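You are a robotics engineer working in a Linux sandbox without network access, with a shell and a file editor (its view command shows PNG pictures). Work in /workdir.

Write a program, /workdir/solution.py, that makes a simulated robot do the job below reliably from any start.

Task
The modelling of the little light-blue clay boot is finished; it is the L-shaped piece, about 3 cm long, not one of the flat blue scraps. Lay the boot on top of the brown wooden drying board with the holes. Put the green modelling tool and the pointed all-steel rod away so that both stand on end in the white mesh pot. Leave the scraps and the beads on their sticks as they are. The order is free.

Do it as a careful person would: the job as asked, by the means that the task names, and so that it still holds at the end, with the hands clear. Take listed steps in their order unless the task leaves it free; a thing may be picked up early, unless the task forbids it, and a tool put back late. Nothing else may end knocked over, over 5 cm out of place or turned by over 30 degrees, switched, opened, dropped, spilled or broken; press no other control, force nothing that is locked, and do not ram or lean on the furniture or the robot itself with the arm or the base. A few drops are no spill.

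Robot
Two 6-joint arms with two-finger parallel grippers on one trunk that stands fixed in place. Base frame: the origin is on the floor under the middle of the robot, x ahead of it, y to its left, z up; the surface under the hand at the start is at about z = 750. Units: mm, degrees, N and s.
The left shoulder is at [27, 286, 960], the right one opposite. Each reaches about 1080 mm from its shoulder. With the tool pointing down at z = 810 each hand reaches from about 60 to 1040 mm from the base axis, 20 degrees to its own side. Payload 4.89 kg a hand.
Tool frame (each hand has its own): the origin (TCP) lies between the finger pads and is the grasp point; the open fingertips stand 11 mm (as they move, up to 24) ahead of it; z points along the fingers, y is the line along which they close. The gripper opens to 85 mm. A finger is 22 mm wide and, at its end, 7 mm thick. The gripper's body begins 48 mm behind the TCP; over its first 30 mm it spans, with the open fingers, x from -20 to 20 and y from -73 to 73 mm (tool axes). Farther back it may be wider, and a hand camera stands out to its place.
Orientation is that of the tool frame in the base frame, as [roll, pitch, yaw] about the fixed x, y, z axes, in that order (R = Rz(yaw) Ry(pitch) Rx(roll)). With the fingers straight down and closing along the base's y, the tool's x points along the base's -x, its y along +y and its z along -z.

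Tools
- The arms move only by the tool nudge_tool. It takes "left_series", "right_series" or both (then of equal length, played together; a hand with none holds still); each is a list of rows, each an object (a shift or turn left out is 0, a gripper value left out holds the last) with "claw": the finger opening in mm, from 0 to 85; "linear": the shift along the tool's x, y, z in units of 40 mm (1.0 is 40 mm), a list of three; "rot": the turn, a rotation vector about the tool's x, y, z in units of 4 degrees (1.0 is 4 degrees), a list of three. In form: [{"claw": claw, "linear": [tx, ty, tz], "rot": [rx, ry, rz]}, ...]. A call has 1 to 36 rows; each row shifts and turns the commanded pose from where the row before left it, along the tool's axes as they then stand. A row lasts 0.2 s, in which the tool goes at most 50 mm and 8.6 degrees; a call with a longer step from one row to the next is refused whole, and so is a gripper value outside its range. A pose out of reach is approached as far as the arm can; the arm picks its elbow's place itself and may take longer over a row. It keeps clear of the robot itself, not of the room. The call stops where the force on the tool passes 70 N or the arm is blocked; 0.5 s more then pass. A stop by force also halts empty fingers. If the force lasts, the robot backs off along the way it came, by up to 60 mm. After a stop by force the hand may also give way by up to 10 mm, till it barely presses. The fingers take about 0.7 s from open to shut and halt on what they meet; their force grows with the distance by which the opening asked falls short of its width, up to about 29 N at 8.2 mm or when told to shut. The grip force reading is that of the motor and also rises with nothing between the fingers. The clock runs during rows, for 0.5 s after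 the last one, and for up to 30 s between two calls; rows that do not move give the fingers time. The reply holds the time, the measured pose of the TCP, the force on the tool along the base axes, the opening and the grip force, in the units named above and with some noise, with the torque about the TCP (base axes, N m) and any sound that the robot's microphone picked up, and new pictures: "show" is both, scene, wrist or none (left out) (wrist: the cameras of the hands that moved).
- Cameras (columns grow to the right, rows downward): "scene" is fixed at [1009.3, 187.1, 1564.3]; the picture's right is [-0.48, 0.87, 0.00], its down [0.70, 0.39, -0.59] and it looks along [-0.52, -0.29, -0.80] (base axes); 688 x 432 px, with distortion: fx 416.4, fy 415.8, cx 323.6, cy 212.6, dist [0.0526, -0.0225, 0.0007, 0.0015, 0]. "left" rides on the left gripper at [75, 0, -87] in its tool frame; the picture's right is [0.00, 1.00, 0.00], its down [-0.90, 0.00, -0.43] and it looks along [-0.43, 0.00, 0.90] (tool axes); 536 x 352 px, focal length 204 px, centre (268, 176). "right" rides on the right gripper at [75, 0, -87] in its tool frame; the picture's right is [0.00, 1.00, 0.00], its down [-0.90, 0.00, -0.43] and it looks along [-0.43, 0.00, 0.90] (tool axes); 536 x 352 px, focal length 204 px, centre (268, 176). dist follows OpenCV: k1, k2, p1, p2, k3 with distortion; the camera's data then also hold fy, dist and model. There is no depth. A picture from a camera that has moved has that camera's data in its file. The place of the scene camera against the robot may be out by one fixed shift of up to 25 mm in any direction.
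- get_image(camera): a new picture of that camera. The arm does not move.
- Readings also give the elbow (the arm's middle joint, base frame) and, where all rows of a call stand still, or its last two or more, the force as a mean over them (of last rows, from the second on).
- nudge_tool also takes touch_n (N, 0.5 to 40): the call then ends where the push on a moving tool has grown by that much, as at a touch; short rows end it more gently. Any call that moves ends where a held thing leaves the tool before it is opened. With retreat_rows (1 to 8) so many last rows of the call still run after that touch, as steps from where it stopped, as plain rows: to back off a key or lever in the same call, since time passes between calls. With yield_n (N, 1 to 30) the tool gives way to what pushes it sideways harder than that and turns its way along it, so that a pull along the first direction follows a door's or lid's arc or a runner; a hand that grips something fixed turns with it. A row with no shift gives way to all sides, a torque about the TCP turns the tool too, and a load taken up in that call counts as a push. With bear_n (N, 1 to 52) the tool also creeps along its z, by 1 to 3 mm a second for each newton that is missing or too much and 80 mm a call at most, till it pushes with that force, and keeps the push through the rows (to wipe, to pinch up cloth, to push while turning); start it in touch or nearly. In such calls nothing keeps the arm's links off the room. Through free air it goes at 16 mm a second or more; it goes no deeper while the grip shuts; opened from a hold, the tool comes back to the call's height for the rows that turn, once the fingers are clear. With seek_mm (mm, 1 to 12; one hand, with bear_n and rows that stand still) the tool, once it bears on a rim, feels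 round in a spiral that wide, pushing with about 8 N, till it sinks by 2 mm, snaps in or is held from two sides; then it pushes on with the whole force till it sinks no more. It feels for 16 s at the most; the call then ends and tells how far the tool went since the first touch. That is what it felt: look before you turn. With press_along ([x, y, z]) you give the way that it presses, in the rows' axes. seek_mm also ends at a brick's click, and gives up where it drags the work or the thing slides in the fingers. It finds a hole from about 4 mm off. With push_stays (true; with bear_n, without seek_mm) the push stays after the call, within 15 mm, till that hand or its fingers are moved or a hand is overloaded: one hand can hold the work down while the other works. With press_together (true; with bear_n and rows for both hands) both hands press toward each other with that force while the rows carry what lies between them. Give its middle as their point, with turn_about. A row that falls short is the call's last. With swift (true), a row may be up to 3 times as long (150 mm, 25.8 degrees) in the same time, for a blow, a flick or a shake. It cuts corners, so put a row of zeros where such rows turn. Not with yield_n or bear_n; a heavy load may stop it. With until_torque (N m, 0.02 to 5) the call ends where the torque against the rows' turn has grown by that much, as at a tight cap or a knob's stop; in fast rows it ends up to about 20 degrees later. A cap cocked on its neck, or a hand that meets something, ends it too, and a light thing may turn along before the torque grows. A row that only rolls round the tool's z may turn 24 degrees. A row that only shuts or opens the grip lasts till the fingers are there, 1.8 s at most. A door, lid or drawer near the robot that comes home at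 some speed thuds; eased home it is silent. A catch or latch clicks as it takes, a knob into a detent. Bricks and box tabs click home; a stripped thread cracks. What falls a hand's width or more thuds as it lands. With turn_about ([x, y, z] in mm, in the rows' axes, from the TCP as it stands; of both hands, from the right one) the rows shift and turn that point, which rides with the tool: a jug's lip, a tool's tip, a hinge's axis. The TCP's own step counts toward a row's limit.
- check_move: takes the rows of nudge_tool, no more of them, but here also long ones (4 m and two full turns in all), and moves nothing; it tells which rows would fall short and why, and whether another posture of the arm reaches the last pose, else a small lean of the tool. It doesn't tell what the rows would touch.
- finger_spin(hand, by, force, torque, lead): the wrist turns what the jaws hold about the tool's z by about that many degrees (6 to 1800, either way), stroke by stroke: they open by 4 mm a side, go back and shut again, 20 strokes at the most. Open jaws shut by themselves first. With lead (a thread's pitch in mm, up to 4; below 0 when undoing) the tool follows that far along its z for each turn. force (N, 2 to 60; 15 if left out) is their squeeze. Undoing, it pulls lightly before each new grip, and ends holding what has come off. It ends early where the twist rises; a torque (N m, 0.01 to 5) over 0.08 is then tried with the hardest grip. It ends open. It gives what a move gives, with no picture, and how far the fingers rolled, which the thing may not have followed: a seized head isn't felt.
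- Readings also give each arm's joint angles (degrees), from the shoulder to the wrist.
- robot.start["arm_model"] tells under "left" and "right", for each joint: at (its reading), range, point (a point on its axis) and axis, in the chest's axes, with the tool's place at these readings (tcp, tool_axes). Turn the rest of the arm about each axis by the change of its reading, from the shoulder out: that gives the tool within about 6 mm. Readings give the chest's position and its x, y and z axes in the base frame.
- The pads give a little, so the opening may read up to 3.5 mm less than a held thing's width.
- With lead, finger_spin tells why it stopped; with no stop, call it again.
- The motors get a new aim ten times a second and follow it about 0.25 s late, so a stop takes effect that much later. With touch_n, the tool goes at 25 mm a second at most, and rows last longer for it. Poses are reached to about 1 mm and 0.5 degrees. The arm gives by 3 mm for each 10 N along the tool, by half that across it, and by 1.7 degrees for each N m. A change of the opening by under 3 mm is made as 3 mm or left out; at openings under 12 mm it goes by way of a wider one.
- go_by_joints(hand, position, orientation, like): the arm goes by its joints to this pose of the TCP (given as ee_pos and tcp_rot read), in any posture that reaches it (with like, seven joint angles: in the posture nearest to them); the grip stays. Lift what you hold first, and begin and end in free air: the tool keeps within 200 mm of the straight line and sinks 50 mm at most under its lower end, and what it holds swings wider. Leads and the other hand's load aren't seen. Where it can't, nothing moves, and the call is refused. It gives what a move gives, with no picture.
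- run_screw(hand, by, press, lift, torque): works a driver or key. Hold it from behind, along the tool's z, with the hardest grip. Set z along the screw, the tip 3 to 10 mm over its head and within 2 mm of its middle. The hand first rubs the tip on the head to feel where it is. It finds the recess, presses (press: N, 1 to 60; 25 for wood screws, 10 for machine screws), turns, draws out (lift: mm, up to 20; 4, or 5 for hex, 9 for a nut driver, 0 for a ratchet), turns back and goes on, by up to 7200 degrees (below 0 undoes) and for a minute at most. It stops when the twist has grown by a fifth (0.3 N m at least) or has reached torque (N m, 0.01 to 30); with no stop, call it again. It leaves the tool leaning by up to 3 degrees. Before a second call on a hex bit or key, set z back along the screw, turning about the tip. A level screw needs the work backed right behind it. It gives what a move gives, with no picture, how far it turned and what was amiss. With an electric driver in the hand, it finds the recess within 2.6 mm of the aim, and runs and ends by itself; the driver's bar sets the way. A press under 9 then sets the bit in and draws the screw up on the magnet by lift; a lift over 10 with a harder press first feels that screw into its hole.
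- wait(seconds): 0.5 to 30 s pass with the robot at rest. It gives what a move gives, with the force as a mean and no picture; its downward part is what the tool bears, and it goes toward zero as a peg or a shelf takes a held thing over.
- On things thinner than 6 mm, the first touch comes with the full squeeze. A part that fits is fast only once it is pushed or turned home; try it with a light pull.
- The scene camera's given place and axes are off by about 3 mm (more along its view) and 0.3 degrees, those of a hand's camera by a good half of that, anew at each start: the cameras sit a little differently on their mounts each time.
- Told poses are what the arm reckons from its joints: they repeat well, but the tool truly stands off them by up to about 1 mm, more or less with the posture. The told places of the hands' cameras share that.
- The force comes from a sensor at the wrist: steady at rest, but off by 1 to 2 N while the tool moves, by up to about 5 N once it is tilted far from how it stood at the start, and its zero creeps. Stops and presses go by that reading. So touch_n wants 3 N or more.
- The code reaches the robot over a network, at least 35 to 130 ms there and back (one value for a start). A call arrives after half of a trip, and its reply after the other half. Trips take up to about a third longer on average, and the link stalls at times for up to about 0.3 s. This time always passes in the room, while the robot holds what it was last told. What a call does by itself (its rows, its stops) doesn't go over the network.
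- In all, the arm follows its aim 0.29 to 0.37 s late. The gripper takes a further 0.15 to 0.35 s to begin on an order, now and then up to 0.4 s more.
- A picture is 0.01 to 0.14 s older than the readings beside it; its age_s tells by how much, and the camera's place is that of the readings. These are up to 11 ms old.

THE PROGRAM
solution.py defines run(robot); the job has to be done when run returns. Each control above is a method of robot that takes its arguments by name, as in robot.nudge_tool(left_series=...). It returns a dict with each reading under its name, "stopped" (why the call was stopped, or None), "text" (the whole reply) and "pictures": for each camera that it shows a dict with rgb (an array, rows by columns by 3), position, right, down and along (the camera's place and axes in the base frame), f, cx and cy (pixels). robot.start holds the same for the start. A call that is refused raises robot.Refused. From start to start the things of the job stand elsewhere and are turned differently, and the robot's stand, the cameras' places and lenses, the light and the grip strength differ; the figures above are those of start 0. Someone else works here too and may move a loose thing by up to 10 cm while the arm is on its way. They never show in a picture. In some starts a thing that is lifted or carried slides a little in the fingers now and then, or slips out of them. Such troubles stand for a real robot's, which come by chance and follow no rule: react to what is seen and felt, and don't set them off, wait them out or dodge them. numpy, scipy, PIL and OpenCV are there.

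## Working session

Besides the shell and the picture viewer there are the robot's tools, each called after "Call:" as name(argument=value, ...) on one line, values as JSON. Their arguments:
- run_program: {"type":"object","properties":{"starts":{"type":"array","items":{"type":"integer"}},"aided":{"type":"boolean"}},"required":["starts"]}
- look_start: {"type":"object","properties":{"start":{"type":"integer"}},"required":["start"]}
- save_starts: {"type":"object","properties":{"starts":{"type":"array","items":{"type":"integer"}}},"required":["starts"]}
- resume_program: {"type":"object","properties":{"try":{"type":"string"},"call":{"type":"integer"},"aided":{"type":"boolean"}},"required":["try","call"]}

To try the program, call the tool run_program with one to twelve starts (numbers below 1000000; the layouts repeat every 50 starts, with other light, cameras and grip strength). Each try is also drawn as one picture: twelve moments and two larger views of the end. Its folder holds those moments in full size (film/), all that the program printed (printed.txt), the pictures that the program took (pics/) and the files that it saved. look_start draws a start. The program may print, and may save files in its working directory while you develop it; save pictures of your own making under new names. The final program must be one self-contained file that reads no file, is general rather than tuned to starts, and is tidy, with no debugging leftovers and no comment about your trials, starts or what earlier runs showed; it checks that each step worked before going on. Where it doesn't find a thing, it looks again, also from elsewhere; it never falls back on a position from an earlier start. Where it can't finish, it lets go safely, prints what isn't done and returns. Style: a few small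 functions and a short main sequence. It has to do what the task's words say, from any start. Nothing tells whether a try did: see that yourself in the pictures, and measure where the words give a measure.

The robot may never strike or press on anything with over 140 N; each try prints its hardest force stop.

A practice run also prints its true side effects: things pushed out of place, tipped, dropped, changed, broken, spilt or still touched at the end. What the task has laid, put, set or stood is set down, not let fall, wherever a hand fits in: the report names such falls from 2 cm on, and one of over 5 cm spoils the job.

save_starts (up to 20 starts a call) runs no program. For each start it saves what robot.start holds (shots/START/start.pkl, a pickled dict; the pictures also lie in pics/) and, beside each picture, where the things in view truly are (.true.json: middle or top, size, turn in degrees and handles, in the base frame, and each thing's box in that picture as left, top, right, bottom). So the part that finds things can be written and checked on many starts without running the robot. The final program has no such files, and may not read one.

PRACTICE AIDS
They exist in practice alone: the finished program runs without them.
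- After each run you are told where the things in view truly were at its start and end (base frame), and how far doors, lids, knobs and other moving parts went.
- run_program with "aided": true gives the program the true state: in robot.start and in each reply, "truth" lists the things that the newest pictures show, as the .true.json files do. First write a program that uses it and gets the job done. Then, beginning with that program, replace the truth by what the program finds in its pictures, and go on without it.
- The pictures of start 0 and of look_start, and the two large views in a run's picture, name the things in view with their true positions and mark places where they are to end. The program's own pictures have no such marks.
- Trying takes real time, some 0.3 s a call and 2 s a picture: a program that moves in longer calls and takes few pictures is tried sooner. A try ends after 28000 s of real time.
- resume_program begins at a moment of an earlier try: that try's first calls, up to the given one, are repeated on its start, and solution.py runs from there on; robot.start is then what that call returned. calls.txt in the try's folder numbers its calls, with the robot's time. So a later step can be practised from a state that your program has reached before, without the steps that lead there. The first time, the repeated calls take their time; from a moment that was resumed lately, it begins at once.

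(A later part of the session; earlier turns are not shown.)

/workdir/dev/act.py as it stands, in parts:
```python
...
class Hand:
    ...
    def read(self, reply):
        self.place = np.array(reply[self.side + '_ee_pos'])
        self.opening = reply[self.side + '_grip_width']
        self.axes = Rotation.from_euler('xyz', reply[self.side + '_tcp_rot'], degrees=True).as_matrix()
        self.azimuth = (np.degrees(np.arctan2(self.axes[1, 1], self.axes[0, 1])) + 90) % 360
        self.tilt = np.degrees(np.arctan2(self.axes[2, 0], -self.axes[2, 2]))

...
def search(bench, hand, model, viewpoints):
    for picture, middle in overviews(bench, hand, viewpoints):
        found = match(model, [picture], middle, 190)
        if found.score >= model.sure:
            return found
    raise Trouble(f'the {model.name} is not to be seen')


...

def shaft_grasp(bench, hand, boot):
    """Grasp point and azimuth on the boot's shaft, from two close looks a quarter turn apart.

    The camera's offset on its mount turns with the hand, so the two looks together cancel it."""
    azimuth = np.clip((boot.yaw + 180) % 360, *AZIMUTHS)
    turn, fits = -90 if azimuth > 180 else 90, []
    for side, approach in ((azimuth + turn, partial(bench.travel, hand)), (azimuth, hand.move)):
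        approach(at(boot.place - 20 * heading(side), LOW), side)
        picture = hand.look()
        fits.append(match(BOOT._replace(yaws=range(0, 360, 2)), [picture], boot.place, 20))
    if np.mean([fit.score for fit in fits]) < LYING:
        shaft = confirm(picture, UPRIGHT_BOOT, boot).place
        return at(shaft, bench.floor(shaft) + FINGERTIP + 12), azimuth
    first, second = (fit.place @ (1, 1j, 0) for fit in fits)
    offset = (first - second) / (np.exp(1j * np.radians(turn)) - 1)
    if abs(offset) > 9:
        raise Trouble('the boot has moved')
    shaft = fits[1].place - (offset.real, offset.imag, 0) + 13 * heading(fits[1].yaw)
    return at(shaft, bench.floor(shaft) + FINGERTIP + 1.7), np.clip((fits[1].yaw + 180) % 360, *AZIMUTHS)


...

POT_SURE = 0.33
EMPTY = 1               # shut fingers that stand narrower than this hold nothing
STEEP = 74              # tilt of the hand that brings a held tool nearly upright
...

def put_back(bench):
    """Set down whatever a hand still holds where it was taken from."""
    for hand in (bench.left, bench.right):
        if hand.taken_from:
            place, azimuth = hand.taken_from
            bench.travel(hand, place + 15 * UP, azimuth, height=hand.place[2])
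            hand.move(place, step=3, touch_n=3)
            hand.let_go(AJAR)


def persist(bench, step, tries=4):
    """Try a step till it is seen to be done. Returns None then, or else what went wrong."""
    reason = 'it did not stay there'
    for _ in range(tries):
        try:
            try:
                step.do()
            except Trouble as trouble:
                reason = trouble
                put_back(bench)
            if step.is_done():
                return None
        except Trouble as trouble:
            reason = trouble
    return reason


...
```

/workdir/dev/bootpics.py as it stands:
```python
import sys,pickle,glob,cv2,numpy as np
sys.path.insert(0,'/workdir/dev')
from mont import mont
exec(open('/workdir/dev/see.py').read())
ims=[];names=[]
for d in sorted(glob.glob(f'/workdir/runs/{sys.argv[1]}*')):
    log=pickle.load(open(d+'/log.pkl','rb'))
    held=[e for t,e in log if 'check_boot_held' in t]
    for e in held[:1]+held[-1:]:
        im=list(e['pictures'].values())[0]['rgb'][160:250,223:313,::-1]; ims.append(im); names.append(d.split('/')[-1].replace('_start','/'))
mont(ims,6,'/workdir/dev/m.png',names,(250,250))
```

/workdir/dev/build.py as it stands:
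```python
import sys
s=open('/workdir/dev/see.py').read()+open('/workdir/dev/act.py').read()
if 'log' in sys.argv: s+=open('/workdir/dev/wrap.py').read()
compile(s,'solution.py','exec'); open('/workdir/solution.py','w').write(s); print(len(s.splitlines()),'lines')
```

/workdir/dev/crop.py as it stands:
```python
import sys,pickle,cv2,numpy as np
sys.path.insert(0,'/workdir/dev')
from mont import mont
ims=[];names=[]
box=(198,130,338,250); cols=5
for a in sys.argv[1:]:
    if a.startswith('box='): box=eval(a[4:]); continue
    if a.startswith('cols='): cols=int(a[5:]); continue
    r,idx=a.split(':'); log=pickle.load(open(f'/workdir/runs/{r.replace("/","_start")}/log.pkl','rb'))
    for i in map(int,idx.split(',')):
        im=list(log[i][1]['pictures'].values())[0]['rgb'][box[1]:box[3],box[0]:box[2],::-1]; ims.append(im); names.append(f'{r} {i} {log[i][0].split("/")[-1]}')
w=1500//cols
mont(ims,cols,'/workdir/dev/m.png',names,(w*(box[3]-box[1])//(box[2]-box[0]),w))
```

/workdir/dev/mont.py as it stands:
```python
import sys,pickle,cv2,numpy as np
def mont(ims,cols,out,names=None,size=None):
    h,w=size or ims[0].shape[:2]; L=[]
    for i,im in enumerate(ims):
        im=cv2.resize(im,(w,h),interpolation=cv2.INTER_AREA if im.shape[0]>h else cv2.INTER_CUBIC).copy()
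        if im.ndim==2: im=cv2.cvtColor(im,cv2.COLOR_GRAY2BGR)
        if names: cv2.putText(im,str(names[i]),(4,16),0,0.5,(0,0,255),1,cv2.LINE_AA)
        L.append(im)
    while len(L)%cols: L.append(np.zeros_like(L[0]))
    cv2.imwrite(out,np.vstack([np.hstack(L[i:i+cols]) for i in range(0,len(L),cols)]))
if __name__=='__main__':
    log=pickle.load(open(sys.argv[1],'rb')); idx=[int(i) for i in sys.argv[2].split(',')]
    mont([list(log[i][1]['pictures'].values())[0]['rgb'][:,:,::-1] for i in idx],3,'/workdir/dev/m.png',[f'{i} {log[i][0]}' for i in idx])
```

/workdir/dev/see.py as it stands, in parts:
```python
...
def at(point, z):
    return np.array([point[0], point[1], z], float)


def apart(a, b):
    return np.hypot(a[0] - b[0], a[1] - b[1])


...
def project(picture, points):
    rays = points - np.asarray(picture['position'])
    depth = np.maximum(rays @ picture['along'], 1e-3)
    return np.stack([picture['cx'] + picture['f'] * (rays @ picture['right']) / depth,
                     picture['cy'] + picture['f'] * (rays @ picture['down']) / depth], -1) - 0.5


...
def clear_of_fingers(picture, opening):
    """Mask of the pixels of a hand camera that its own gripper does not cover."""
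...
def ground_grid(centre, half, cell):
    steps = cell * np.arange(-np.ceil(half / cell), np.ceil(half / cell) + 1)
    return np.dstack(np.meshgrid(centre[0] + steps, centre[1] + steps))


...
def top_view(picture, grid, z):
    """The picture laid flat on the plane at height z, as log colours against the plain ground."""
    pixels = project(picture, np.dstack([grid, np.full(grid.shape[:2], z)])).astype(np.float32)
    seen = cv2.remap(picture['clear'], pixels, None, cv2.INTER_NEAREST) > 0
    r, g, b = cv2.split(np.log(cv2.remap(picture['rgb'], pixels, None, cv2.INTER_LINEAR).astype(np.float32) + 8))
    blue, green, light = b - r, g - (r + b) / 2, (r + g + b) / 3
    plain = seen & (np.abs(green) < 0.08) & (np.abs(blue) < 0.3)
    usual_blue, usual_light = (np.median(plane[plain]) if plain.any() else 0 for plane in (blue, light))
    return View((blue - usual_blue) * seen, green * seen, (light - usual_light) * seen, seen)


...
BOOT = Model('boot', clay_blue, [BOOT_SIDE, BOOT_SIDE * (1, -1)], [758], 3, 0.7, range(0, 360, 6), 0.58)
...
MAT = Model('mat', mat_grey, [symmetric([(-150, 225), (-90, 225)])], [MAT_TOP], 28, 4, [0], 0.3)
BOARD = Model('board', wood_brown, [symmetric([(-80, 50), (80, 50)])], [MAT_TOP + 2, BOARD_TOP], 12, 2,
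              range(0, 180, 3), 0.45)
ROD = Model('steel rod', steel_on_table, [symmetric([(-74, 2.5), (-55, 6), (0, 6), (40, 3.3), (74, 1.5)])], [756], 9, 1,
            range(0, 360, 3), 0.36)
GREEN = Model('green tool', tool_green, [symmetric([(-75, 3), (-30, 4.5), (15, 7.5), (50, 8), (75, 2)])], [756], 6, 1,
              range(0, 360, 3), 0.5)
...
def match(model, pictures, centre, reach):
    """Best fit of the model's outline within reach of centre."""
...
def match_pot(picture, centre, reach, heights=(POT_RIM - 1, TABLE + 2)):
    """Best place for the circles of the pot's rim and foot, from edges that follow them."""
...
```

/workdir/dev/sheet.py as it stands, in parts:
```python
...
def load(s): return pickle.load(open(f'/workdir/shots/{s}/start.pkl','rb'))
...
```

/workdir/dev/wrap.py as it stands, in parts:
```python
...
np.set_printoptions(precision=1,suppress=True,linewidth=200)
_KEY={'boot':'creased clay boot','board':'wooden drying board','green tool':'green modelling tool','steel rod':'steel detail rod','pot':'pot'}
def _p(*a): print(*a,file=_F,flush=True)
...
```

```bash
cd /workdir; python dev/summ.py 022 | grep -v "^   end" | cut -c1-520
```

```text
== 022_start14
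  pinch 9.2
  grasp along 13.9 lat 4.3 z 778.3
   sv:mat .61, sv:pot .44, fb:board .85, s:boot .76, sg:boot .76, sg:boot .84, c:board .36, fb:board .75, laid:boot .79, lp:pot .51, s:rod .41, c:rod .44, lp:pot .50, lp:pot .45, in:rod .59, lp:pot .46, s:tool .73, c:tool .72, lp:pot .44, lp:pot .41, in:tool .57
== 022_start16
  pinch 9.2
  grasp along 13.4 lat 6.5 z 778.6
   sv:mat .54, sv:pot .54, sv:pot .21!, sv:pot .21!, fb:board .83, s:boot .77, sg:boot .78, sg:boot .84, c:board .36, fb:board .75, laid:boot .80, lp:pot .53, s:rod .40, c:rod .49, lp:pot .52, lp:pot .44, in:rod .58, lp:pot .45, s:tool .72, c:tool .72, 
   **('it slipped out of the fingers',)
  , lp:pot .44, in:tool .00, lp:pot .45, s:tool .71, c:tool .72, lp:pot .46, lp:pot .44, in:tool .57
== 022_start18
  pinch 8.7
  grasp along 13.7 lat 4.5 z 778.7
   sv:mat .61, sv:pot .52, sv:pot .52, sv:pot .33, sv:pot .33, fb:board .83, s:boot .77, sg:boot .80, sg:boot .84, c:board .36, fb:board .75, laid:boot .79, lp:pot .49, s:rod .46, c:rod .46, lp:pot .49, lp:pot .43, in:rod .44, lp:pot .44, s:tool .72, c:tool .71, lp:pot .43, lp:pot .42, in:tool .58
== 022_start19
  pinch 9.2
  grasp along 14.6 lat 4.7 z 778.3
   sv:mat .59, sv:pot .46, fb:board .82, s:boot .78, sg:boot .79, sg:boot .82, c:board .36, fb:board .75, laid:boot .83, lp:pot .38, s:rod .42, c:rod .45, lp:pot .36, lp:pot .34, in:rod .55, lp:pot .35, s:tool .71, c:tool .71, lp:pot .32, sv:pot .44, lp:pot .33, lp:pot .31, sv:pot .47, lp:pot .32, sv:pot .51, lp:pot .34, in:tool .66
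== 022_start20
  pinch 8.8
  grasp along 13.3 lat 5.1 z 779.2
   sv:mat .61, sv:pot .53, sv:pot .55, fb:board .83, s:boot .77, sg:boot .80, sg:boot .85, c:board .36, fb:board .75, laid:boot .78, lp:pot .49, s:rod .47, c:rod .50, 
   **('it slipped out of the fingers',)
  , lp:pot .48, in:rod .03, lp:pot .49, s:rod .45, c:rod .46, lp:pot .51, lp:pot .46, in:rod .55, lp:pot .47, s:tool .72, c:tool .72, lp:pot .44, lp:pot .46, in:tool .56
== 022_start21
  pinch 8.8
  grasp along 13.1 lat 5.9 z 778.6
   sv:mat .51, sv:pot .52, fb:board .85, s:boot .76, sg:boot .76, sg:boot .80, c:board .37, fb:board .77, laid:boot .83, lp:pot .53, s:rod .51, c:rod .49, lp:pot .54, EXTRA', ['heard: thud']), 
   **('it slipped out of the fingers',)
  , lp:pot .47, in:rod .57, lp:pot .47, s:tool .73, c:tool .72, lp:pot .50, lp:pot .40, in:tool .65
== 022_start22
  pinch 10.4 10.4 10.4 10.4 10.4 10.4 9.2
  grasp along 12.9 lat 4.0 z 778.5
   sv:mat .51, sv:pot .55, sv:pot .55, sv:pot .22!, sv:pot .22!, fb:board .84, s:boot .78, sg:boot .81, sg:boot .84, sg:boot .80, sg:boot .85, sg:boot .80, sg:boot .85, sg:boot .80, sg:boot .85, sg:boot .79, sg:boot .84, 
   **('the pinch stays too loose',)
  , fb:board .83, laid:boot .51!, fb:board .83, s:boot .76, sg:boot .81, sg:boot .84, sg:boot .80, sg:boot .85, c:board .35, fb:board .76, laid:boot .82, lp:pot .50, s:rod .44, c:rod .49, lp:pot .51, lp:pot .47, in:rod .55, lp:pot .46, s:tool .72, c:tool .72, lp:pot .43, lp:pot .44, in:tool .71
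== 022_start23
  pinch 9.2
  grasp along 13.5 lat 4.0 z 779.6
   sv:mat .54, sv:pot .21, sv:pot .39, sv:pot .23!, sv:pot .23!, fb:board .82, s:boot .76, sg:boot .78, sg:boot .86, c:board .36, fb:board .73, laid:boot .79, lp:pot .50, s:rod .46, c:rod .50, lp:pot .51, lp:pot .46, in:rod .59, lp:pot .45, s:tool .73, c:tool .72, lp:pot .47, lp:pot .47, in:tool .52
== 022_start24
  pinch 9.3
  grasp along 12.4 lat 5.2 z 778.7
   sv:mat .62, sv:pot .54, fb:board .82, s:boot .79, sg:boot .79, sg:boot .83, c:board .35, fb:board .73, laid:boot .83, lp:pot .51, s:rod .50, c:rod .49, lp:pot .51, lp:pot .43, in:rod .60, lp:pot .43, s:tool .73, c:tool .72, lp:pot .44, lp:pot .42, in:tool .67
== 022_start25
  pinch 8.8
  grasp along 14.0 lat 5.3 z 778.3
   sv:mat .29, 
   **('the mat is not to be seen',)
  , sv:mat .34, sv:pot .52, fb:board .80, s:boot .75, sg:boot .79, sg:boot .83, c:board .34, fb:board .73, laid:boot .81, lp:pot .48, s:rod .44, c:rod .50, 
   **('it slipped out of the fingers',)
  , lp:pot .49, in:rod .03, lp:pot .51, s:rod .46, c:rod .49, lp:pot .53, lp:pot .47, in:rod .48, lp:pot .49, s:tool .72, c:tool .72, 
   **('it slipped out of the fingers',)
  , lp:pot .46, in:tool .00, lp:pot .47, s:tool .73, c:tool .72, lp:pot .49, lp:pot .48, in:tool .70
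== 022_start27
  pinch 10.0 9.2
  grasp along 14.1 lat 5.1 z 778.7
   sv:mat .63, sv:pot .53, sv:pot .51, fb:board .81, s:boot .76, sg:boot .76, sg:boot .81, sg:boot .75, sg:boot .81, c:board .33, fb:board .72, laid:boot .81, lp:pot .50, s:rod .45, c:rod .50, lp:pot .51, lp:pot .46, in:rod .45, lp:pot .45, s:tool .71, c:tool .70, EXTRA', ['heard: thud']), 
   **('it slipped out of the fingers',)
  , lp:pot .46, in:tool .00, lp:pot .46, s:tool .71, c:tool .70, lp:pot .43, lp:pot .43, in:tool .70
== 022_start28
  pinch 8.8
  grasp along 13.5 lat 4.6 z 778.4
   sv:mat .52, sv:pot .48, sv:pot .31, fb:board .83, s:boot .76, sg:boot .79, sg:boot .84, c:board .35, fb:board .74, laid:boot .79, lp:pot .57, s:rod .45, c:rod .49, lp:pot .58, lp:pot .51, in:rod .65, lp:pot .51, s:tool .71, c:tool .71, lp:pot .51, lp:pot .45, in:tool .58
```

```bash
cd /workdir; cat > dev/slips.py <<'E'
import glob,re,sys
for d in sorted(sum([glob.glob('/workdir/runs/'+p+'*') for p in sys.argv[1:]],[]),key=lambda d:(int(d.split('start')[-1]),d)):
    L=open(d+'/trace.txt').read().split('\n'); out=[]; name=''
    for i,l in enumerate(L):
        if 'MATCH confirm' in l: name=l.split()[2][:2]
        if 'pick_tool' in l and 'claw 0 ' in l:
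            t=float(re.search(r' t (\S+)',l).group(1)); z=float(re.search(r'\[(.*?)\]',l).group(1).split()[2]); w,g=re.search(r' w (\S+) g (\S+)',l).groups(); r='ok'
            for m in L[i+1:]:
                if 'left the tool' in m: r='SLIP@%.1fs/z%s'%(float(re.search(r' t (\S+)',m).group(1))-t,re.search(r'\[(.*?)\]',m).group(1).split()[2]); break
                if ' claw ' in m: break
            out.append(f'{name} z{z:.1f} w{w} g{float(g):.0f} {r}')
    print(d.split('/')[-1].replace('_start',' '),' | '.join(out))
E
python dev/slips.py 014 015 016 017 021 022
```

```text
014 0 st z778.0 w7.1 g28 ok | gr z777.9 w7.1 g29 ok
017 1 st z777.8 w7.3 g20 ok | gr z777.8 w6.8 g20 ok
017 2 st z777.7 w7.2 g42 ok | gr z777.7 w8.1 g42 ok
017 3 st z777.1 w7.2 g36 ok | gr z776.9 w7.2 g36 ok
017 4 st z777.6 w7.2 g22 ok | gr z777.7 w7.6 g22 ok
014 5 st z777.4 w7.2 g23 ok | gr z777.5 w6.8 g23 ok
021 5 st z777.4 w7.2 g23 ok | st z777.4 w6.5 g22 SLIP@2.9s/z943.1 | st z777.3 w7.6 g23 ok | gr z777.5 w6.8 g22 ok
017 6 st z777.6 w6.8 g20 ok | gr z777.5 w6.8 g21 ok
017 7 st z778.3 w7.3 g30 ok | gr z778.2 w6.9 g30 ok
015 8 st z778.3 w7.2 g32 SLIP@4.3s/z950.1 | st z778.1 w6.5 g31 ok | st z778.4 w7.2 g32 SLIP@2.8s/z916.2 | gr z778.5 w7.2 g32 ok | gr z778.5 w6.7 g32 SLIP@3.1s/z949.7
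016 8 st z776.9 w6.7 g30 ok | gr z777.1 w6.7 g32 SLIP@3.2s/z949.5 | gr z777.0 w7.2 g32 ok
021 8 st z778.3 w7.2 g32 ok | st z777.1 w5.3 g30 ok | gr z777.1 w6.7 g31 ok
017 9 st z778.1 w7.2 g42 ok | gr z778.3 w7.2 g42 ok
017 10 st z777.8 w7.1 g24 ok | gr z777.9 w7.7 g24 SLIP@1.4s/z815.2 | gr z777.5 w7.1 g24 SLIP@1.6s/z814.9 | gr z777.9 w8.0 g23 ok
017 11 st z778.5 w7.3 g31 ok | gr z778.4 w7.3 g31 ok
015 12 st z778.0 w7.3 g20 ok | gr z778.1 w7.3 g20 ok
021 12 st z778.0 w7.3 g20 ok | gr z778.0 w6.8 g19 ok | st z774.8 w7.3 g20 SLIP@3.3s/z949.7 | st z777.8 w7.3 g20 ok | gr z778.0 w6.8 g19 ok
017 13 st z777.5 w7.1 g35 ok | gr z777.4 w7.1 g35 ok
022 14 st z778.0 w7.0 g33 ok | gr z777.9 w7.0 g33 ok
015 15 st z777.6 w7.2 g25 SLIP@9.7s/z1026.2 | gr z777.8 w6.7 g26 ok
016 15 st z777.8 w6.7 g26 SLIP@3.0s/z949.7 | st z777.8 w7.2 g26 SLIP@14.3s/z893.8 | gr z777.8 w7.2 g26 ok
022 16 st z777.8 w7.1 g28 ok | gr z777.6 w6.8 g27 SLIP@3.2s/z949.7 | gr z777.6 w6.8 g27 ok
015 17 st z778.1 w7.1 g38 ok | gr z778.5 w8.2 g38 ok
022 18 st z778.2 w7.2 g26 ok | gr z778.4 w7.2 g26 ok
022 19 st z777.8 w7.1 g43 ok | gr z777.9 w6.8 g43 ok
022 20 st z778.0 w7.3 g35 SLIP@1.5s/z814.6 | st z777.9 w7.3 g35 ok | gr z778.1 w6.6 g34 ok
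022 21 st z778.2 w7.3 g26 SLIP@10.5s/z984.5 | gr z778.2 w7.3 g26 ok
022 22 st z778.2 w7.2 g24 ok | gr z777.9 w6.8 g24 ok
022 23 st z777.5 w7.1 g33 ok | gr z777.3 w6.8 g33 ok
022 24 st z777.1 w7.2 g32 ok | gr z777.3 w6.9 g32 ok
022 25 st z778.2 w7.2 g32 SLIP@1.4s/z815.2 | st z778.2 w7.2 g32 ok | gr z778.2 w6.8 g31 SLIP@1.4s/z815.2 | gr z778.3 w6.8 g32 ok
015 26 st z778.1 w6.8 g28 ok | gr z778.0 w7.3 g29 ok
016 26 st z778.2 w7.3 g28 ok | gr z778.0 w7.7 g29 ok
022 27 st z777.9 w7.2 g37 ok | gr z777.8 w6.8 g38 SLIP@3.4s/z949.8 | gr z778.1 w7.2 g38 ok
022 28 st z777.5 w7.2 g23 ok | gr z778.0 w6.8 g22 ok
015 29 st z777.8 w7.2 g41 ok | gr z778.0 w8.3 g41 ok
016 29 st z777.9 w7.2 g41 ok | gr z777.9 w8.3 g41 ok
```

```bash
cd /workdir; python dev/crop.py "box=(0,0,536,352)" cols=3 022/25:0,1,2,3 022/19:0,1; grep -n "picture\|MATCH.*pot" runs/022_start19/trace.txt | tail -32 | cut -c1-110
```

```text
58:42 boot_is_laid/find_board picture 9
64:45 look_into_pot picture 10
65:   MATCH look_into_pot pot 0.38 [ 415. -525.] err [0. 2.] true_yaw -121.0 z 754.0
68:48 pick_tool/tool_grasp/search picture 11
73:52 pick_tool/tool_grasp picture 12
86:61 stand_in_pot/look_into_pot picture 13
87:   MATCH look_into_pot pot 0.36 [ 415.  -529.5] err [ 0.  -2.5] true_yaw -121.0 z 754.0
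98:68 tool_is_stowed/look_into_pot picture 14
99:   MATCH look_into_pot pot 0.34 [ 413.5 -523.5] err [-0.5  2.5] true_yaw -121.0 z 754.0
102:70 look_into_pot picture 15
103:   MATCH look_into_pot pot 0.35 [ 413.5 -523.5] err [-0.5  2.5] true_yaw -121.0 z 754.0
106:73 pick_tool/tool_grasp/search picture 16
111:77 pick_tool/tool_grasp picture 17
124:86 stand_in_pot/look_into_pot picture 18
125:   MATCH look_into_pot pot 0.32 [ 413.5 -523.5] err [-0.5  2.5] true_yaw -121.0 z 754.0
128:88 stand_in_pot/look_into_pot/survey picture 19
132:91 stand_in_pot/look_into_pot/survey picture 20
133:   MATCH survey pot 0.44 [ 412.  -526.5] err [-2.  -0.5] true_yaw -121.0 z 754.0
137:94 stand_in_pot/look_into_pot picture 21
138:   MATCH look_into_pot pot 0.33 [ 410.5 -528. ] err [-3.5 -2. ] true_yaw -121.0 z 754.0
149:101 tool_is_stowed/look_into_pot picture 22
150:   MATCH look_into_pot pot 0.31 [ 413.5 -523.5] err [-0.5  2.5] true_yaw -121.0 z 754.0
152:103 tool_is_stowed/look_into_pot/survey picture 23
155:106 tool_is_stowed/look_into_pot/survey picture 24
156:   MATCH survey pot 0.47 [ 413.5 -531. ] err [-0.5 -5. ] true_yaw -121.0 z 754.0
159:109 tool_is_stowed/look_into_pot picture 25
160:   MATCH look_into_pot pot 0.32 [ 412. -525.] err [-2.  1.] true_yaw -121.0 z 754.0
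162:111 tool_is_stowed/look_into_pot/survey picture 26
165:114 tool_is_stowed/look_into_pot/survey picture 27
166:   MATCH survey pot 0.51 [ 413.5 -529.5] err [-0.5 -3.5] true_yaw -121.0 z 754.0
169:117 tool_is_stowed/look_into_pot picture 28
170:   MATCH look_into_pot pot 0.34 [ 412.  -523.5] err [-2.   2.5] true_yaw -121.0 z 754.0
```

View /workdir/dev/m.png

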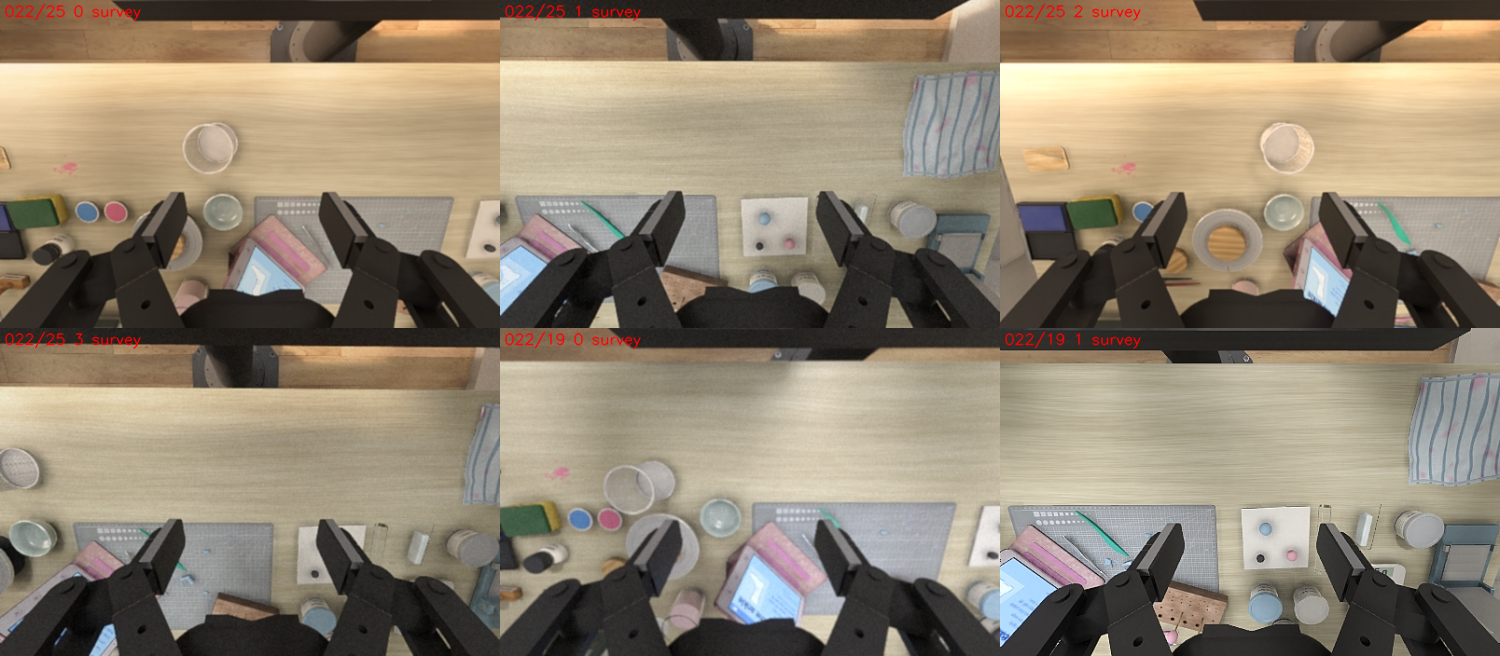

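```bash
cd /workdir; grep "pick_boot.* claw" runs/022_start22/trace.txt | awk '{for(i=1;i<=NF;i++){if($i=="claw")c=$(i+1); if($i=="w")w=$(i+1)}; printf "%s>%s ", c, w}'; echo; echo; for d in runs/019* runs/02[12]*; do echo -n "$(basename $d): "; grep "pick_boot.* claw" $d/trace.txt | awk '{for(i=1;i<=NF;i++){if($i=="claw")c=$(i+1); if($i=="w")w=$(i+1)}; if(c==9.6) printf "%s>%s ", p, w; p=w}'; echo; done
cat > dev/ev13.py <<'E'
import pickle,glob,sys,numpy as np
src=open('/workdir/dev/see.py').read()+open('/workdir/dev/act.py').read(); exec(src)
seen=set()
for d in sorted(glob.glob('/workdir/runs/01[4-7]*')+glob.glob('/workdir/runs/022*'),key=lambda d:int(d.split('start')[-1])):
    s=d.split('start')[-1]
    if s in seen: continue
    seen.add(s); L=pickle.load(open(d+'/log.pkl','rb')); out=[]
    T={x['name']:np.array(x.get('centre',x.get('top'))) for x in L[3][1]['truth']}; mat=T['wooden drying board']+(-103,-155,0)
    for t,e in L[:2]:
        pic=dict(list(e['pictures'].values())[0]); pic['clear']=clear_of_fingers(pic,e['opening'])
        for c,h in ((mat+(-260,0,0),(90,400)),(mat+(-120,0,0),(25,200))):
            g=ground_grid(c,400,4); m=(np.abs(g-c[:2])<h).all(2)
            px=project(pic,np.dstack([g,np.full(g.shape[:2],752)])).astype(np.float32); m&=cv2.remap(pic['clear'],px,None,cv2.INTER_NEAREST)>0
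            r,gg,b=np.log(cv2.remap(pic['rgb'],px,None,cv2.INTER_LINEAR)[m].astype(np.float32)+8).T
            out+= [np.median(b-r),np.median(gg-(r+b)/2)]
    print(s.rjust(2),' '.join('%5.2f'%v+(' |' if i%4==3 else '') for i,v in enumerate(out)))
E
echo "   tableB tableG matB matG | (left cam)"; python dev/ev13.py
```

```text
85>85.2 8.5>8.8 22>22.0 8.5>7.6 22>21.6 8.5>7.6 22>21.6 8.5>9.2 22>22.4 9.6>10.4 22>22.4 8.5>8.4 22>21.6 8.5>9.2 22>22.4 9.6>10.4 22>22.4 8.5>8.4 22>21.6 8.5>9.2 22>22.4 9.6>10.4 22>22.4 8.5>8.4 22>21.6 8.5>9.2 22>22.4 9.6>10.4 22>22.4 8.5>8.4 22>21.6 8.5>9.2 22>22.4 9.6>10.4 22>22.4 85>85.2 8.5>8.4 22>22.4 9.6>10.4 22>22.4 8.5>8.4 22>22.4 9.6>9.2 

019_start11: 22.4>8.8 22.4>8.8 22.4>10.3 22.4>8.8 22.4>9.2 22.4>9.2 22.4>9.2 22.4>8.8 22.4>9.2 22.4>8.8 22.4>9.2 22.4>8.8 22.4>10.3 22.4>8.8 
019_start15: 22.3>10.3 22.3>9.1 22.3>10.1 22.3>8.9 22.3>9.1 22.3>9.1 22.3>8.9 22.3>9.1 22.3>8.9 22.3>8.9 22.3>8.9 22.3>8.9 22.3>9.1 22.3>9.1 
019_start29: 22.4>9.9 22.4>9.1 22.4>8.8 22.4>8.8 22.4>8.8 22.4>8.8 22.4>9.1 22.4>8.8 22.4>9.1 22.4>8.8 22.4>9.1 22.4>9.1 22.4>8.8 
019_start6: 22.3>8.7 22.3>8.7 22.3>8.7 22.3>9.9 22.3>9.3 22.3>9.9 22.3>8.7 22.3>8.7 22.3>9.3 22.3>9.3 22.3>8.7 22.3>8.7 22.3>8.7 22.3>9.3 
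021_start12: 22.4>8.8 
021_start5: 22.3>9.2 
021_start8: 22.3>8.9 
022_start14: 22.6>9.2 
022_start16: 22.4>9.2 
022_start18: 22.3>8.7 
022_start19: 22.4>9.2 
022_start20: 22.4>8.8 
022_start21: 22.4>8.8 
022_start22: 22.4>10.4 22.4>10.4 22.4>10.4 22.4>10.4 22.4>10.4 22.4>10.4 22.4>9.2 
022_start23: 22.4>9.2 
022_start24: 22.5>9.3 
022_start25: 22.4>8.8 
022_start27: 22.4>10.0 22.4>9.2 
022_start28: 22.4>8.8 
   tableB tableG matB matG | (left cam)
 0 -0.08  0.05  0.15  0.00 | -0.11  0.04  0.11 -0.00 |
 1 -0.08  0.04  0.13 -0.01 | -0.13  0.05  0.09  0.01 |
 2 -0.07  0.02  0.12 -0.02 | -0.05  0.03  0.14 -0.01 |
 3 -0.14  0.04  0.07 -0.01 | -0.14  0.03  0.07 -0.01 |
 4 -0.17  0.03  0.05 -0.01 | -0.23  0.04 -0.02  0.00 |
 5 -0.09  0.04  0.11  0.00 | -0.17  0.03  0.03 -0.01 |
 6 -0.13  0.03  0.10 -0.02 | -0.22  0.03  0.00 -0.02 |
 7 -0.17  0.05  0.05  0.00 | -0.11  0.05  0.09  0.01 |
 8 -0.21  0.05  0.02  0.01 | -0.17  0.05  0.05  0.00 |
 9 -0.18  0.04  0.05  0.00 | -0.10  0.04  0.11 -0.00 |
10 -0.11  0.04  0.09 -0.00 | -0.08  0.05  0.12  0.01 |
11 -0.16  0.03  0.06 -0.02 | -0.15  0.03  0.07 -0.01 |
12 -0.13  0.03  0.08 -0.02 | -0.19  0.02  0.02 -0.02 |
13 -0.20  0.04  0.02  0.00 | -0.16  0.05  0.05  0.00 |
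14 -0.07  0.05  0.12  0.00 | -0.03  0.04  0.16 -0.01 |
15 -0.10  0.03  0.12 -0.01 | -0.10  0.01  0.12 -0.03 |
16 -0.13  0.05  0.07  0.00 | -0.10  0.05  0.10  0.00 |
17 -0.10  0.05  0.10  0.00 | -0.11  0.03  0.10 -0.01 |
18 -0.10  0.03  0.11 -0.01 | -0.09  0.03  0.11 -0.01 |
19 -0.17  0.04  0.05 -0.01 | -0.18  0.05  0.05  0.00 |
20 -0.09  0.03  0.12 -0.01 | -0.16  0.02  0.05 -0.02 |
21 -0.16  0.05  0.07  0.00 | -0.31  0.04 -0.10 -0.01 |
22 -0.13  0.04  0.08 -0.01 | -0.13  0.03  0.08 -0.01 |
23  0.04  0.06  0.25  0.01 | -0.02  0.04  0.19 -0.00 |
24 -0.15  0.06  0.08  0.01 | -0.22  0.05  0.01  0.00 |
25 -0.35  0.05 -0.12  0.01 | -0.22  0.05  0.01  0.01 |
26  0.05  0.06  0.25  0.01 | -0.01  0.05  0.19  0.01 |
27 -0.16  0.04  0.05 -0.01 | -0.16  0.03  0.05 -0.01 |
28 -0.07  0.01  0.18 -0.03 | -0.08  0.03  0.14 -0.01 |
29 -0.15  0.03  0.08 -0.00 | -0.21  0.04  0.01  0.00 |
```

```bash
cd /workdir; for d in runs/019* runs/02[012]*; do grep " claw " $d/trace.txt | awk '/prepare_pinch/{n++; next} {if(n) printf "%d ", n/2; n=0}'; done; echo
cat > dev/reg.py <<'E'
"""offline regression: python dev/reg.py see_file  -> per tag min score / max error / best false"""
import pickle,glob,sys,numpy as np,cv2
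from multiprocessing import Pool
cv2.setNumThreads(1)
exec(open(sys.argv[1]).read()+open('/workdir/dev/act.py').read())
def one(d):
    L=pickle.load(open(d+'/log.pkl','rb')); out=[]; s=d.split('/')[-1].replace('_start','/')
    T0={x['name']:np.array(x.get('centre',x.get('top')),float) for x in L[4][1]['truth']}; mat=T0['wooden drying board']+(-103,-155,0); P=[]
    for i,(t,e) in enumerate(L):
        T={x['name']:np.array(x.get('centre',x.get('top')),float) for x in e['truth']}
        pic=dict(list(e['pictures'].values())[0]); pic['clear']=clear_of_fingers(pic,e['opening']); P.append(pic); here=np.array(pic['position']); last=t.split('/')[-1]
        def rec(k,f,true): out.append((k,f.score,apart(f.place,true),f'{s}:{i}'))
        if i==1: rec('mat',match(MAT,P,np.array([650,0,0]),260),mat)
        if i==1:
            st=[match_pot(p,at((mat[0]-340,y),0),170) for p in P for y in range(-660,661,330)]; pot=[x for tt,ee in L for x in ee['truth'] if x['name']=='pot'][0]['top']
            rec('svpot',max(st,key=lambda f:f.score),pot); rec('svpot FALSE',max([f for f in st if apart(f.place,pot)>25],key=lambda f:f.score),pot)
        if last=='find_board': rec('board',match(BOARD,[pic],mat+(60,130,0),220),T['wooden drying board'])
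        if last=='search' and 'boot' in t: rec('boot',match(BOOT,[pic],here+(75,0,0),190),T['creased clay boot'])
        if last=='shaft_grasp': rec('boot close',match(BOOT._replace(yaws=range(0,360,2)),[pic],T['creased clay boot'],20),T['creased clay boot'])
        if last=='search' and 'pick_tool' in t:
            for m,n in((ROD,'steel detail rod'),(GREEN,'green modelling tool')):
                f=match(m,[pic],here+(75,0,0),190); lying=T[n][2]<770
                rec(m.name+('' if lying else ' FALSE'),f,T[n])
        if last=='look_into_pot' and 'pot' in T:
            rec('pot',match_pot(pic,T['pot'],120),T['pot'])
            fs=[match_pot(pic,T['pot']+o,45) for o in product((-80,0,80),(-80,0,80),[0]) if any(o)]; rec('pot FALSE',max(fs,key=lambda f:f.score),T['pot'])
    return out
D=sorted(sum([glob.glob('/workdir/runs/'+p+'*') for p in sys.argv[2:]],[])); R={}
for o in Pool().map(one,D):
    for k,*v in o: R.setdefault(k,[]).append(v)
for k,v in sorted(R.items()):
    v.sort(reverse='FALSE' in k); w=max(v,key=lambda x:x[1])
    print(k.ljust(18),len(v),' '.join(f'{a:.2f}({c})' for a,b,c in v[:4]),'| median %.2f'%np.median([x[0] for x in v]),'| max err %.0f %s'%(w[1],w[2]))
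E
nproc; cp dev/see.py dev/see_r6.py; sed -i 's/plain = seen & (np.abs(green) < 0.08) & (np.abs(blue) < 0.3)/plain = seen \& (np.abs(green) < 0.1) \& (np.abs(blue) < 0.55)/' dev/see.py; grep -n "plain = seen" dev/see.py; time python dev/reg.py dev/see.py 014 016 017 022
```

```text
2 4 4 2 3 1 1 3 2 1 1 5 2 3 3 3 3 2 3 1 2 1 2 2 2 1 1 2 2 4 8 2 1 3 1 1 4 1 3 3 1 4 2 1 1 2 3 3 1 1 2 2 4 1 4 2 1 1 1 2 1 1 2 1 3 6 5 2 1 1 2 1 4 1 3 1 5 2 1 2 3 4 4 1 3 3 2 5 1 2 2 3 4 2 2 2 2 1 1 1 2 2 2 1 4 
2
86:    plain = seen & (np.abs(green) < 0.1) & (np.abs(blue) < 0.55)
Still running in the background as job /tmp/bash_jobs.1000/002975d40e06 (pid 7251).
```

```bash
tail -n +4 /tmp/bash_jobs.1000/002975d40e06/stdout; cat /tmp/bash_jobs.1000/002975d40e06/stderr
```

```text
board              70 0.72(022/27:11) 0.72(017/6:15) 0.73(022/25:11) 0.73(022/23:9) | median 0.81 | max err 8 017/10:9
boot               40 0.52(017/11:9) 0.53(017/11:21) 0.54(017/11:33) 0.54(017/11:15) | median 0.76 | max err 11 017/11:10
boot close         78 0.58(017/11:18) 0.58(017/11:12) 0.58(017/11:30) 0.58(017/11:24) | median 0.80 | max err 10 017/10:4
green tool         65 0.70(017/10:24) 0.71(022/27:22) 0.71(017/6:22) 0.71(022/19:11) | median 0.72 | max err 9 017/6:22
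mat                28 0.51(022/22:1) 0.52(022/28:1) 0.52(016/29:1) 0.53(014/0:1) | median 0.60 | max err 5 022/28:1
pot                185 0.31(022/19:22) 0.32(022/19:18) 0.32(022/19:25) 0.33(022/19:21) | median 0.47 | max err 5 017/6:24
pot FALSE          185 0.25(022/19:28) 0.24(022/19:18) 0.24(022/19:25) 0.24(022/19:14) | median 0.11 | max err 177 014/5:14
steel rod          31 0.39(016/15:15) 0.40(022/16:11) 0.41(022/14:11) 0.42(022/19:11) | median 0.45 | max err 9 017/6:17
steel rod FALSE    34 0.28(016/8:16) 0.28(016/8:20) 0.22(017/4:16) 0.21(016/26:16) | median 0.18 | max err 669 022/24:16
svpot              28 0.33(016/8:1) 0.35(016/29:1) 0.39(022/23:1) 0.41(014/0:1) | median 0.51 | max err 6 022/27:1
svpot FALSE        28 0.25(014/0:1) 0.22(022/23:1) 0.22(016/29:1) 0.21(022/16:1) | median 0.13 | max err 1123 022/24:1

real	13m41.562s
user	26m55.833s
sys	0m3.524s
```

```bash
cd /workdir; python - <<'E'
a=open('dev/act.py').read()
a=a.replace("POT_SURE = 0.33\n","POT_SURE = 0.27         # least score that counts as the pot\n")
a=a.replace("""            try:
                step.do()
""","""            try:
                put_back(bench)
                step.do()
""")
open('dev/act.py','w').write(a)
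E
python dev/build.py; python -m pyflakes solution.py 2>&1 | head; awk 'length>120{print FILENAME": "FNR": "length}' solution.py; python dev/bootpics.py 022; sed -n '/the tools$/,$p' solution.py
```

```text
662 lines
python3.13: No module named pyflakes
solution.py: 220: 124
# ---------------------------------------------------------------- the tools

POT_SURE = 0.27         # least score that counts as the pot
EMPTY = 1               # shut fingers that stand narrower than this hold nothing
STEEP = 74              # tilt of the hand that brings a held tool nearly upright


# holds: places to take it by, in mm from its middle toward the handle's end; side: its half of the pot.
Tool = namedtuple('Tool', 'lying standing holds side')


def tool_grasp(bench, hand, tool):
    """Find the tool and look again from close by. Returns grasp point, azimuth, and the free end in the hand's axes."""
    toward_pot = [share * (bench.pot - bench.mat)[:2] + (30, 0) for share in (0.6, 1)]
    found = search(bench, hand, tool.lying, OVER_MAT + toward_pot)
    hold = max(tool.holds, key=lambda hold: min(apart(found.place - hold * heading(found.yaw), bench.pot), 90))
    azimuth = (found.yaw + (180 if hold > 0 else 0)) % 360
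    over = found.place + 55 * heading(azimuth)
    height = POT_RIM + 30 if apart(over, bench.pot) < 110 else 835 if over[0] < bench.lamp else LOW
    hand.grip(60)
    bench.travel(hand, at(over, height), np.clip(azimuth, *AZIMUTHS))
    picture = hand.look()
    found = confirm(picture, tool.lying._replace(sure=0.75 * tool.lying.sure), found)
    azimuth = aligned(found.yaw, azimuth)
    grasp, far_end = (found.place + along * heading(azimuth) for along in (abs(hold), -74))
    if tool.lying is GREEN:
        grasp, azimuth = curved_handle(picture, grasp, azimuth)
    return grasp, np.clip(azimuth, *AZIMUTHS), attitude(azimuth).T @ (far_end - grasp - 21 * UP)


def pick_tool(bench, hand, tool):
    """Take the tool by one half and lift it. Returns its free end in the hand's axes."""
    grasp, azimuth, free_end = tool_grasp(bench, hand, tool)
    level = bench.floor(grasp) + FINGERTIP
    hand.grip(26)
    hand.move(at(grasp, hand.place[2]), azimuth, 0)
    hand.move(at(grasp, level - 6), azimuth, 0, step=3, touch_n=3)
    hand.move(hand.place + UP)
    if hand.place[2] > level + 14 or not EMPTY < hand.take(0) < 20:
        hand.let_go(26)
        tool.holds.rotate(-1)
        raise Trouble(f'the fingers did not get hold of the {tool.lying.name}')
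    hand.move(at(grasp, LOW), step=10)
    return free_end


def hand_for_pot(bench):
    return bench.call_on(bench.left if bench.pot[1] > -30 else bench.right)


def look_into_pot(bench, hand):
    """Bring the camera right above the pot, following it if it was moved."""
    for _ in range(5):
        swing = np.degrees(np.arccos(np.clip((bench.lamp - 20 - bench.pot[0]) / 235, -0.2, 0.94)))
        azimuth = 180 + hand.outward * swing
        bench.travel(hand, at(bench.pot - 65 * heading(azimuth), HIGH + 15), azimuth, 10)
        picture = hand.look()
        pot = match_pot(picture, bench.pot, 120)
        if pot.score < POT_SURE:
            survey(bench)
            bench.call_on(hand)
            continue
        moved, bench.pot = apart(pot.place, bench.pot), pot.place
        if moved < 15:
            return picture
    raise Trouble('the pot is not to be seen')


def stand_in_pot(bench, hand, free_end, side):
    """Turn the held tool upright, lower its free end to the floor of the pot and let it go."""
    for back, aside in ((12, 12 * side), (12, -12 * side), (0, 0)):
        look_into_pot(bench, hand)
        if hand.opening < EMPTY:
            hand.let_go(40)
            raise Trouble('it slipped out of the fingers')
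        azimuth = hand.azimuth
        axes = attitude(azimuth, STEEP)
        spot = bench.pot - back * heading(azimuth) + aside * axes[:, 1] - axes @ free_end
        hand.move(spot + (POT_RIM + 62) * UP, azimuth, STEEP)
        blocked = hand.move(spot + (TABLE + 28) * UP, step=15, touch_n=5)
        if not blocked and hand.move(spot + (TABLE - 20) * UP, step=3, touch_n=3):
            hand.let_go(40)
            hand.move(hand.place - 40 * axes[:, 2] + 70 * UP)
            return
        hand.move(spot + (POT_RIM + 62) * UP)
    raise Trouble('the way into the pot is blocked')


def stow_tool(bench, tool):
    look_into_pot(bench, hand_for_pot(bench))
    hand = hand_for_pot(bench)
    stand_in_pot(bench, hand, pick_tool(bench, hand, tool), tool.side)


def tool_is_stowed(bench, tool):
    picture = look_into_pot(bench, hand_for_pot(bench))
    return match(tool.standing, [picture], bench.pot, 18).score >= tool.standing.sure


# ---------------------------------------------------------------- the job

Step = namedtuple('Step', 'name do is_done')


def put_back(bench):
    """Set down whatever a hand still holds where it was taken from."""
    for hand in (bench.left, bench.right):
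        if hand.taken_from:
            place, azimuth = hand.taken_from
            bench.travel(hand, place + 15 * UP, azimuth, height=hand.place[2])
            hand.move(place, step=3, touch_n=3)
            hand.let_go(AJAR)


def persist(bench, step, tries=4):
    """Try a step till it is seen to be done. Returns None then, or else what went wrong."""
    reason = 'it did not stay there'
    for _ in range(tries):
        try:
            try:
                put_back(bench)
                step.do()
            except Trouble as trouble:
                reason = trouble
                put_back(bench)
            if step.is_done():
                return None
        except Trouble as trouble:
            reason = trouble
    return reason


def work_through(bench, steps):
    """Do the steps, and come back to those that failed, since one thing may have lain in another's way."""
    undone = [step for step in steps if persist(bench, step)]
    reasons = {step.name: persist(bench, step) for step in undone}
    for name, reason in reasons.items():
        if reason:
            print(f'Not done: {name} ({reason}).')


def run(robot):
    bench = Bench(robot)
    tools = Tool(ROD, ROD_IN_POT, deque((40, 22, -40)), 1), Tool(GREEN, GREEN_IN_POT, deque((40, 52)), -1)
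    work_through(bench, [Step('finding the mat and the pot, and so the whole job',
                              partial(survey, bench), lambda: bench.pot is not None)])
    if bench.pot is not None:
        work_through(bench, [
            Step('laying the boot on the board', partial(lay_boot, bench), partial(boot_is_laid, bench)),
            *(Step(f'standing the {tool.lying.name} in the pot',
                   partial(stow_tool, bench, tool), partial(tool_is_stowed, bench, tool)) for tool in tools)])
    work_through(bench, [Step('moving the hands clear', bench.park_both, bench.hands_are_clear)])
```

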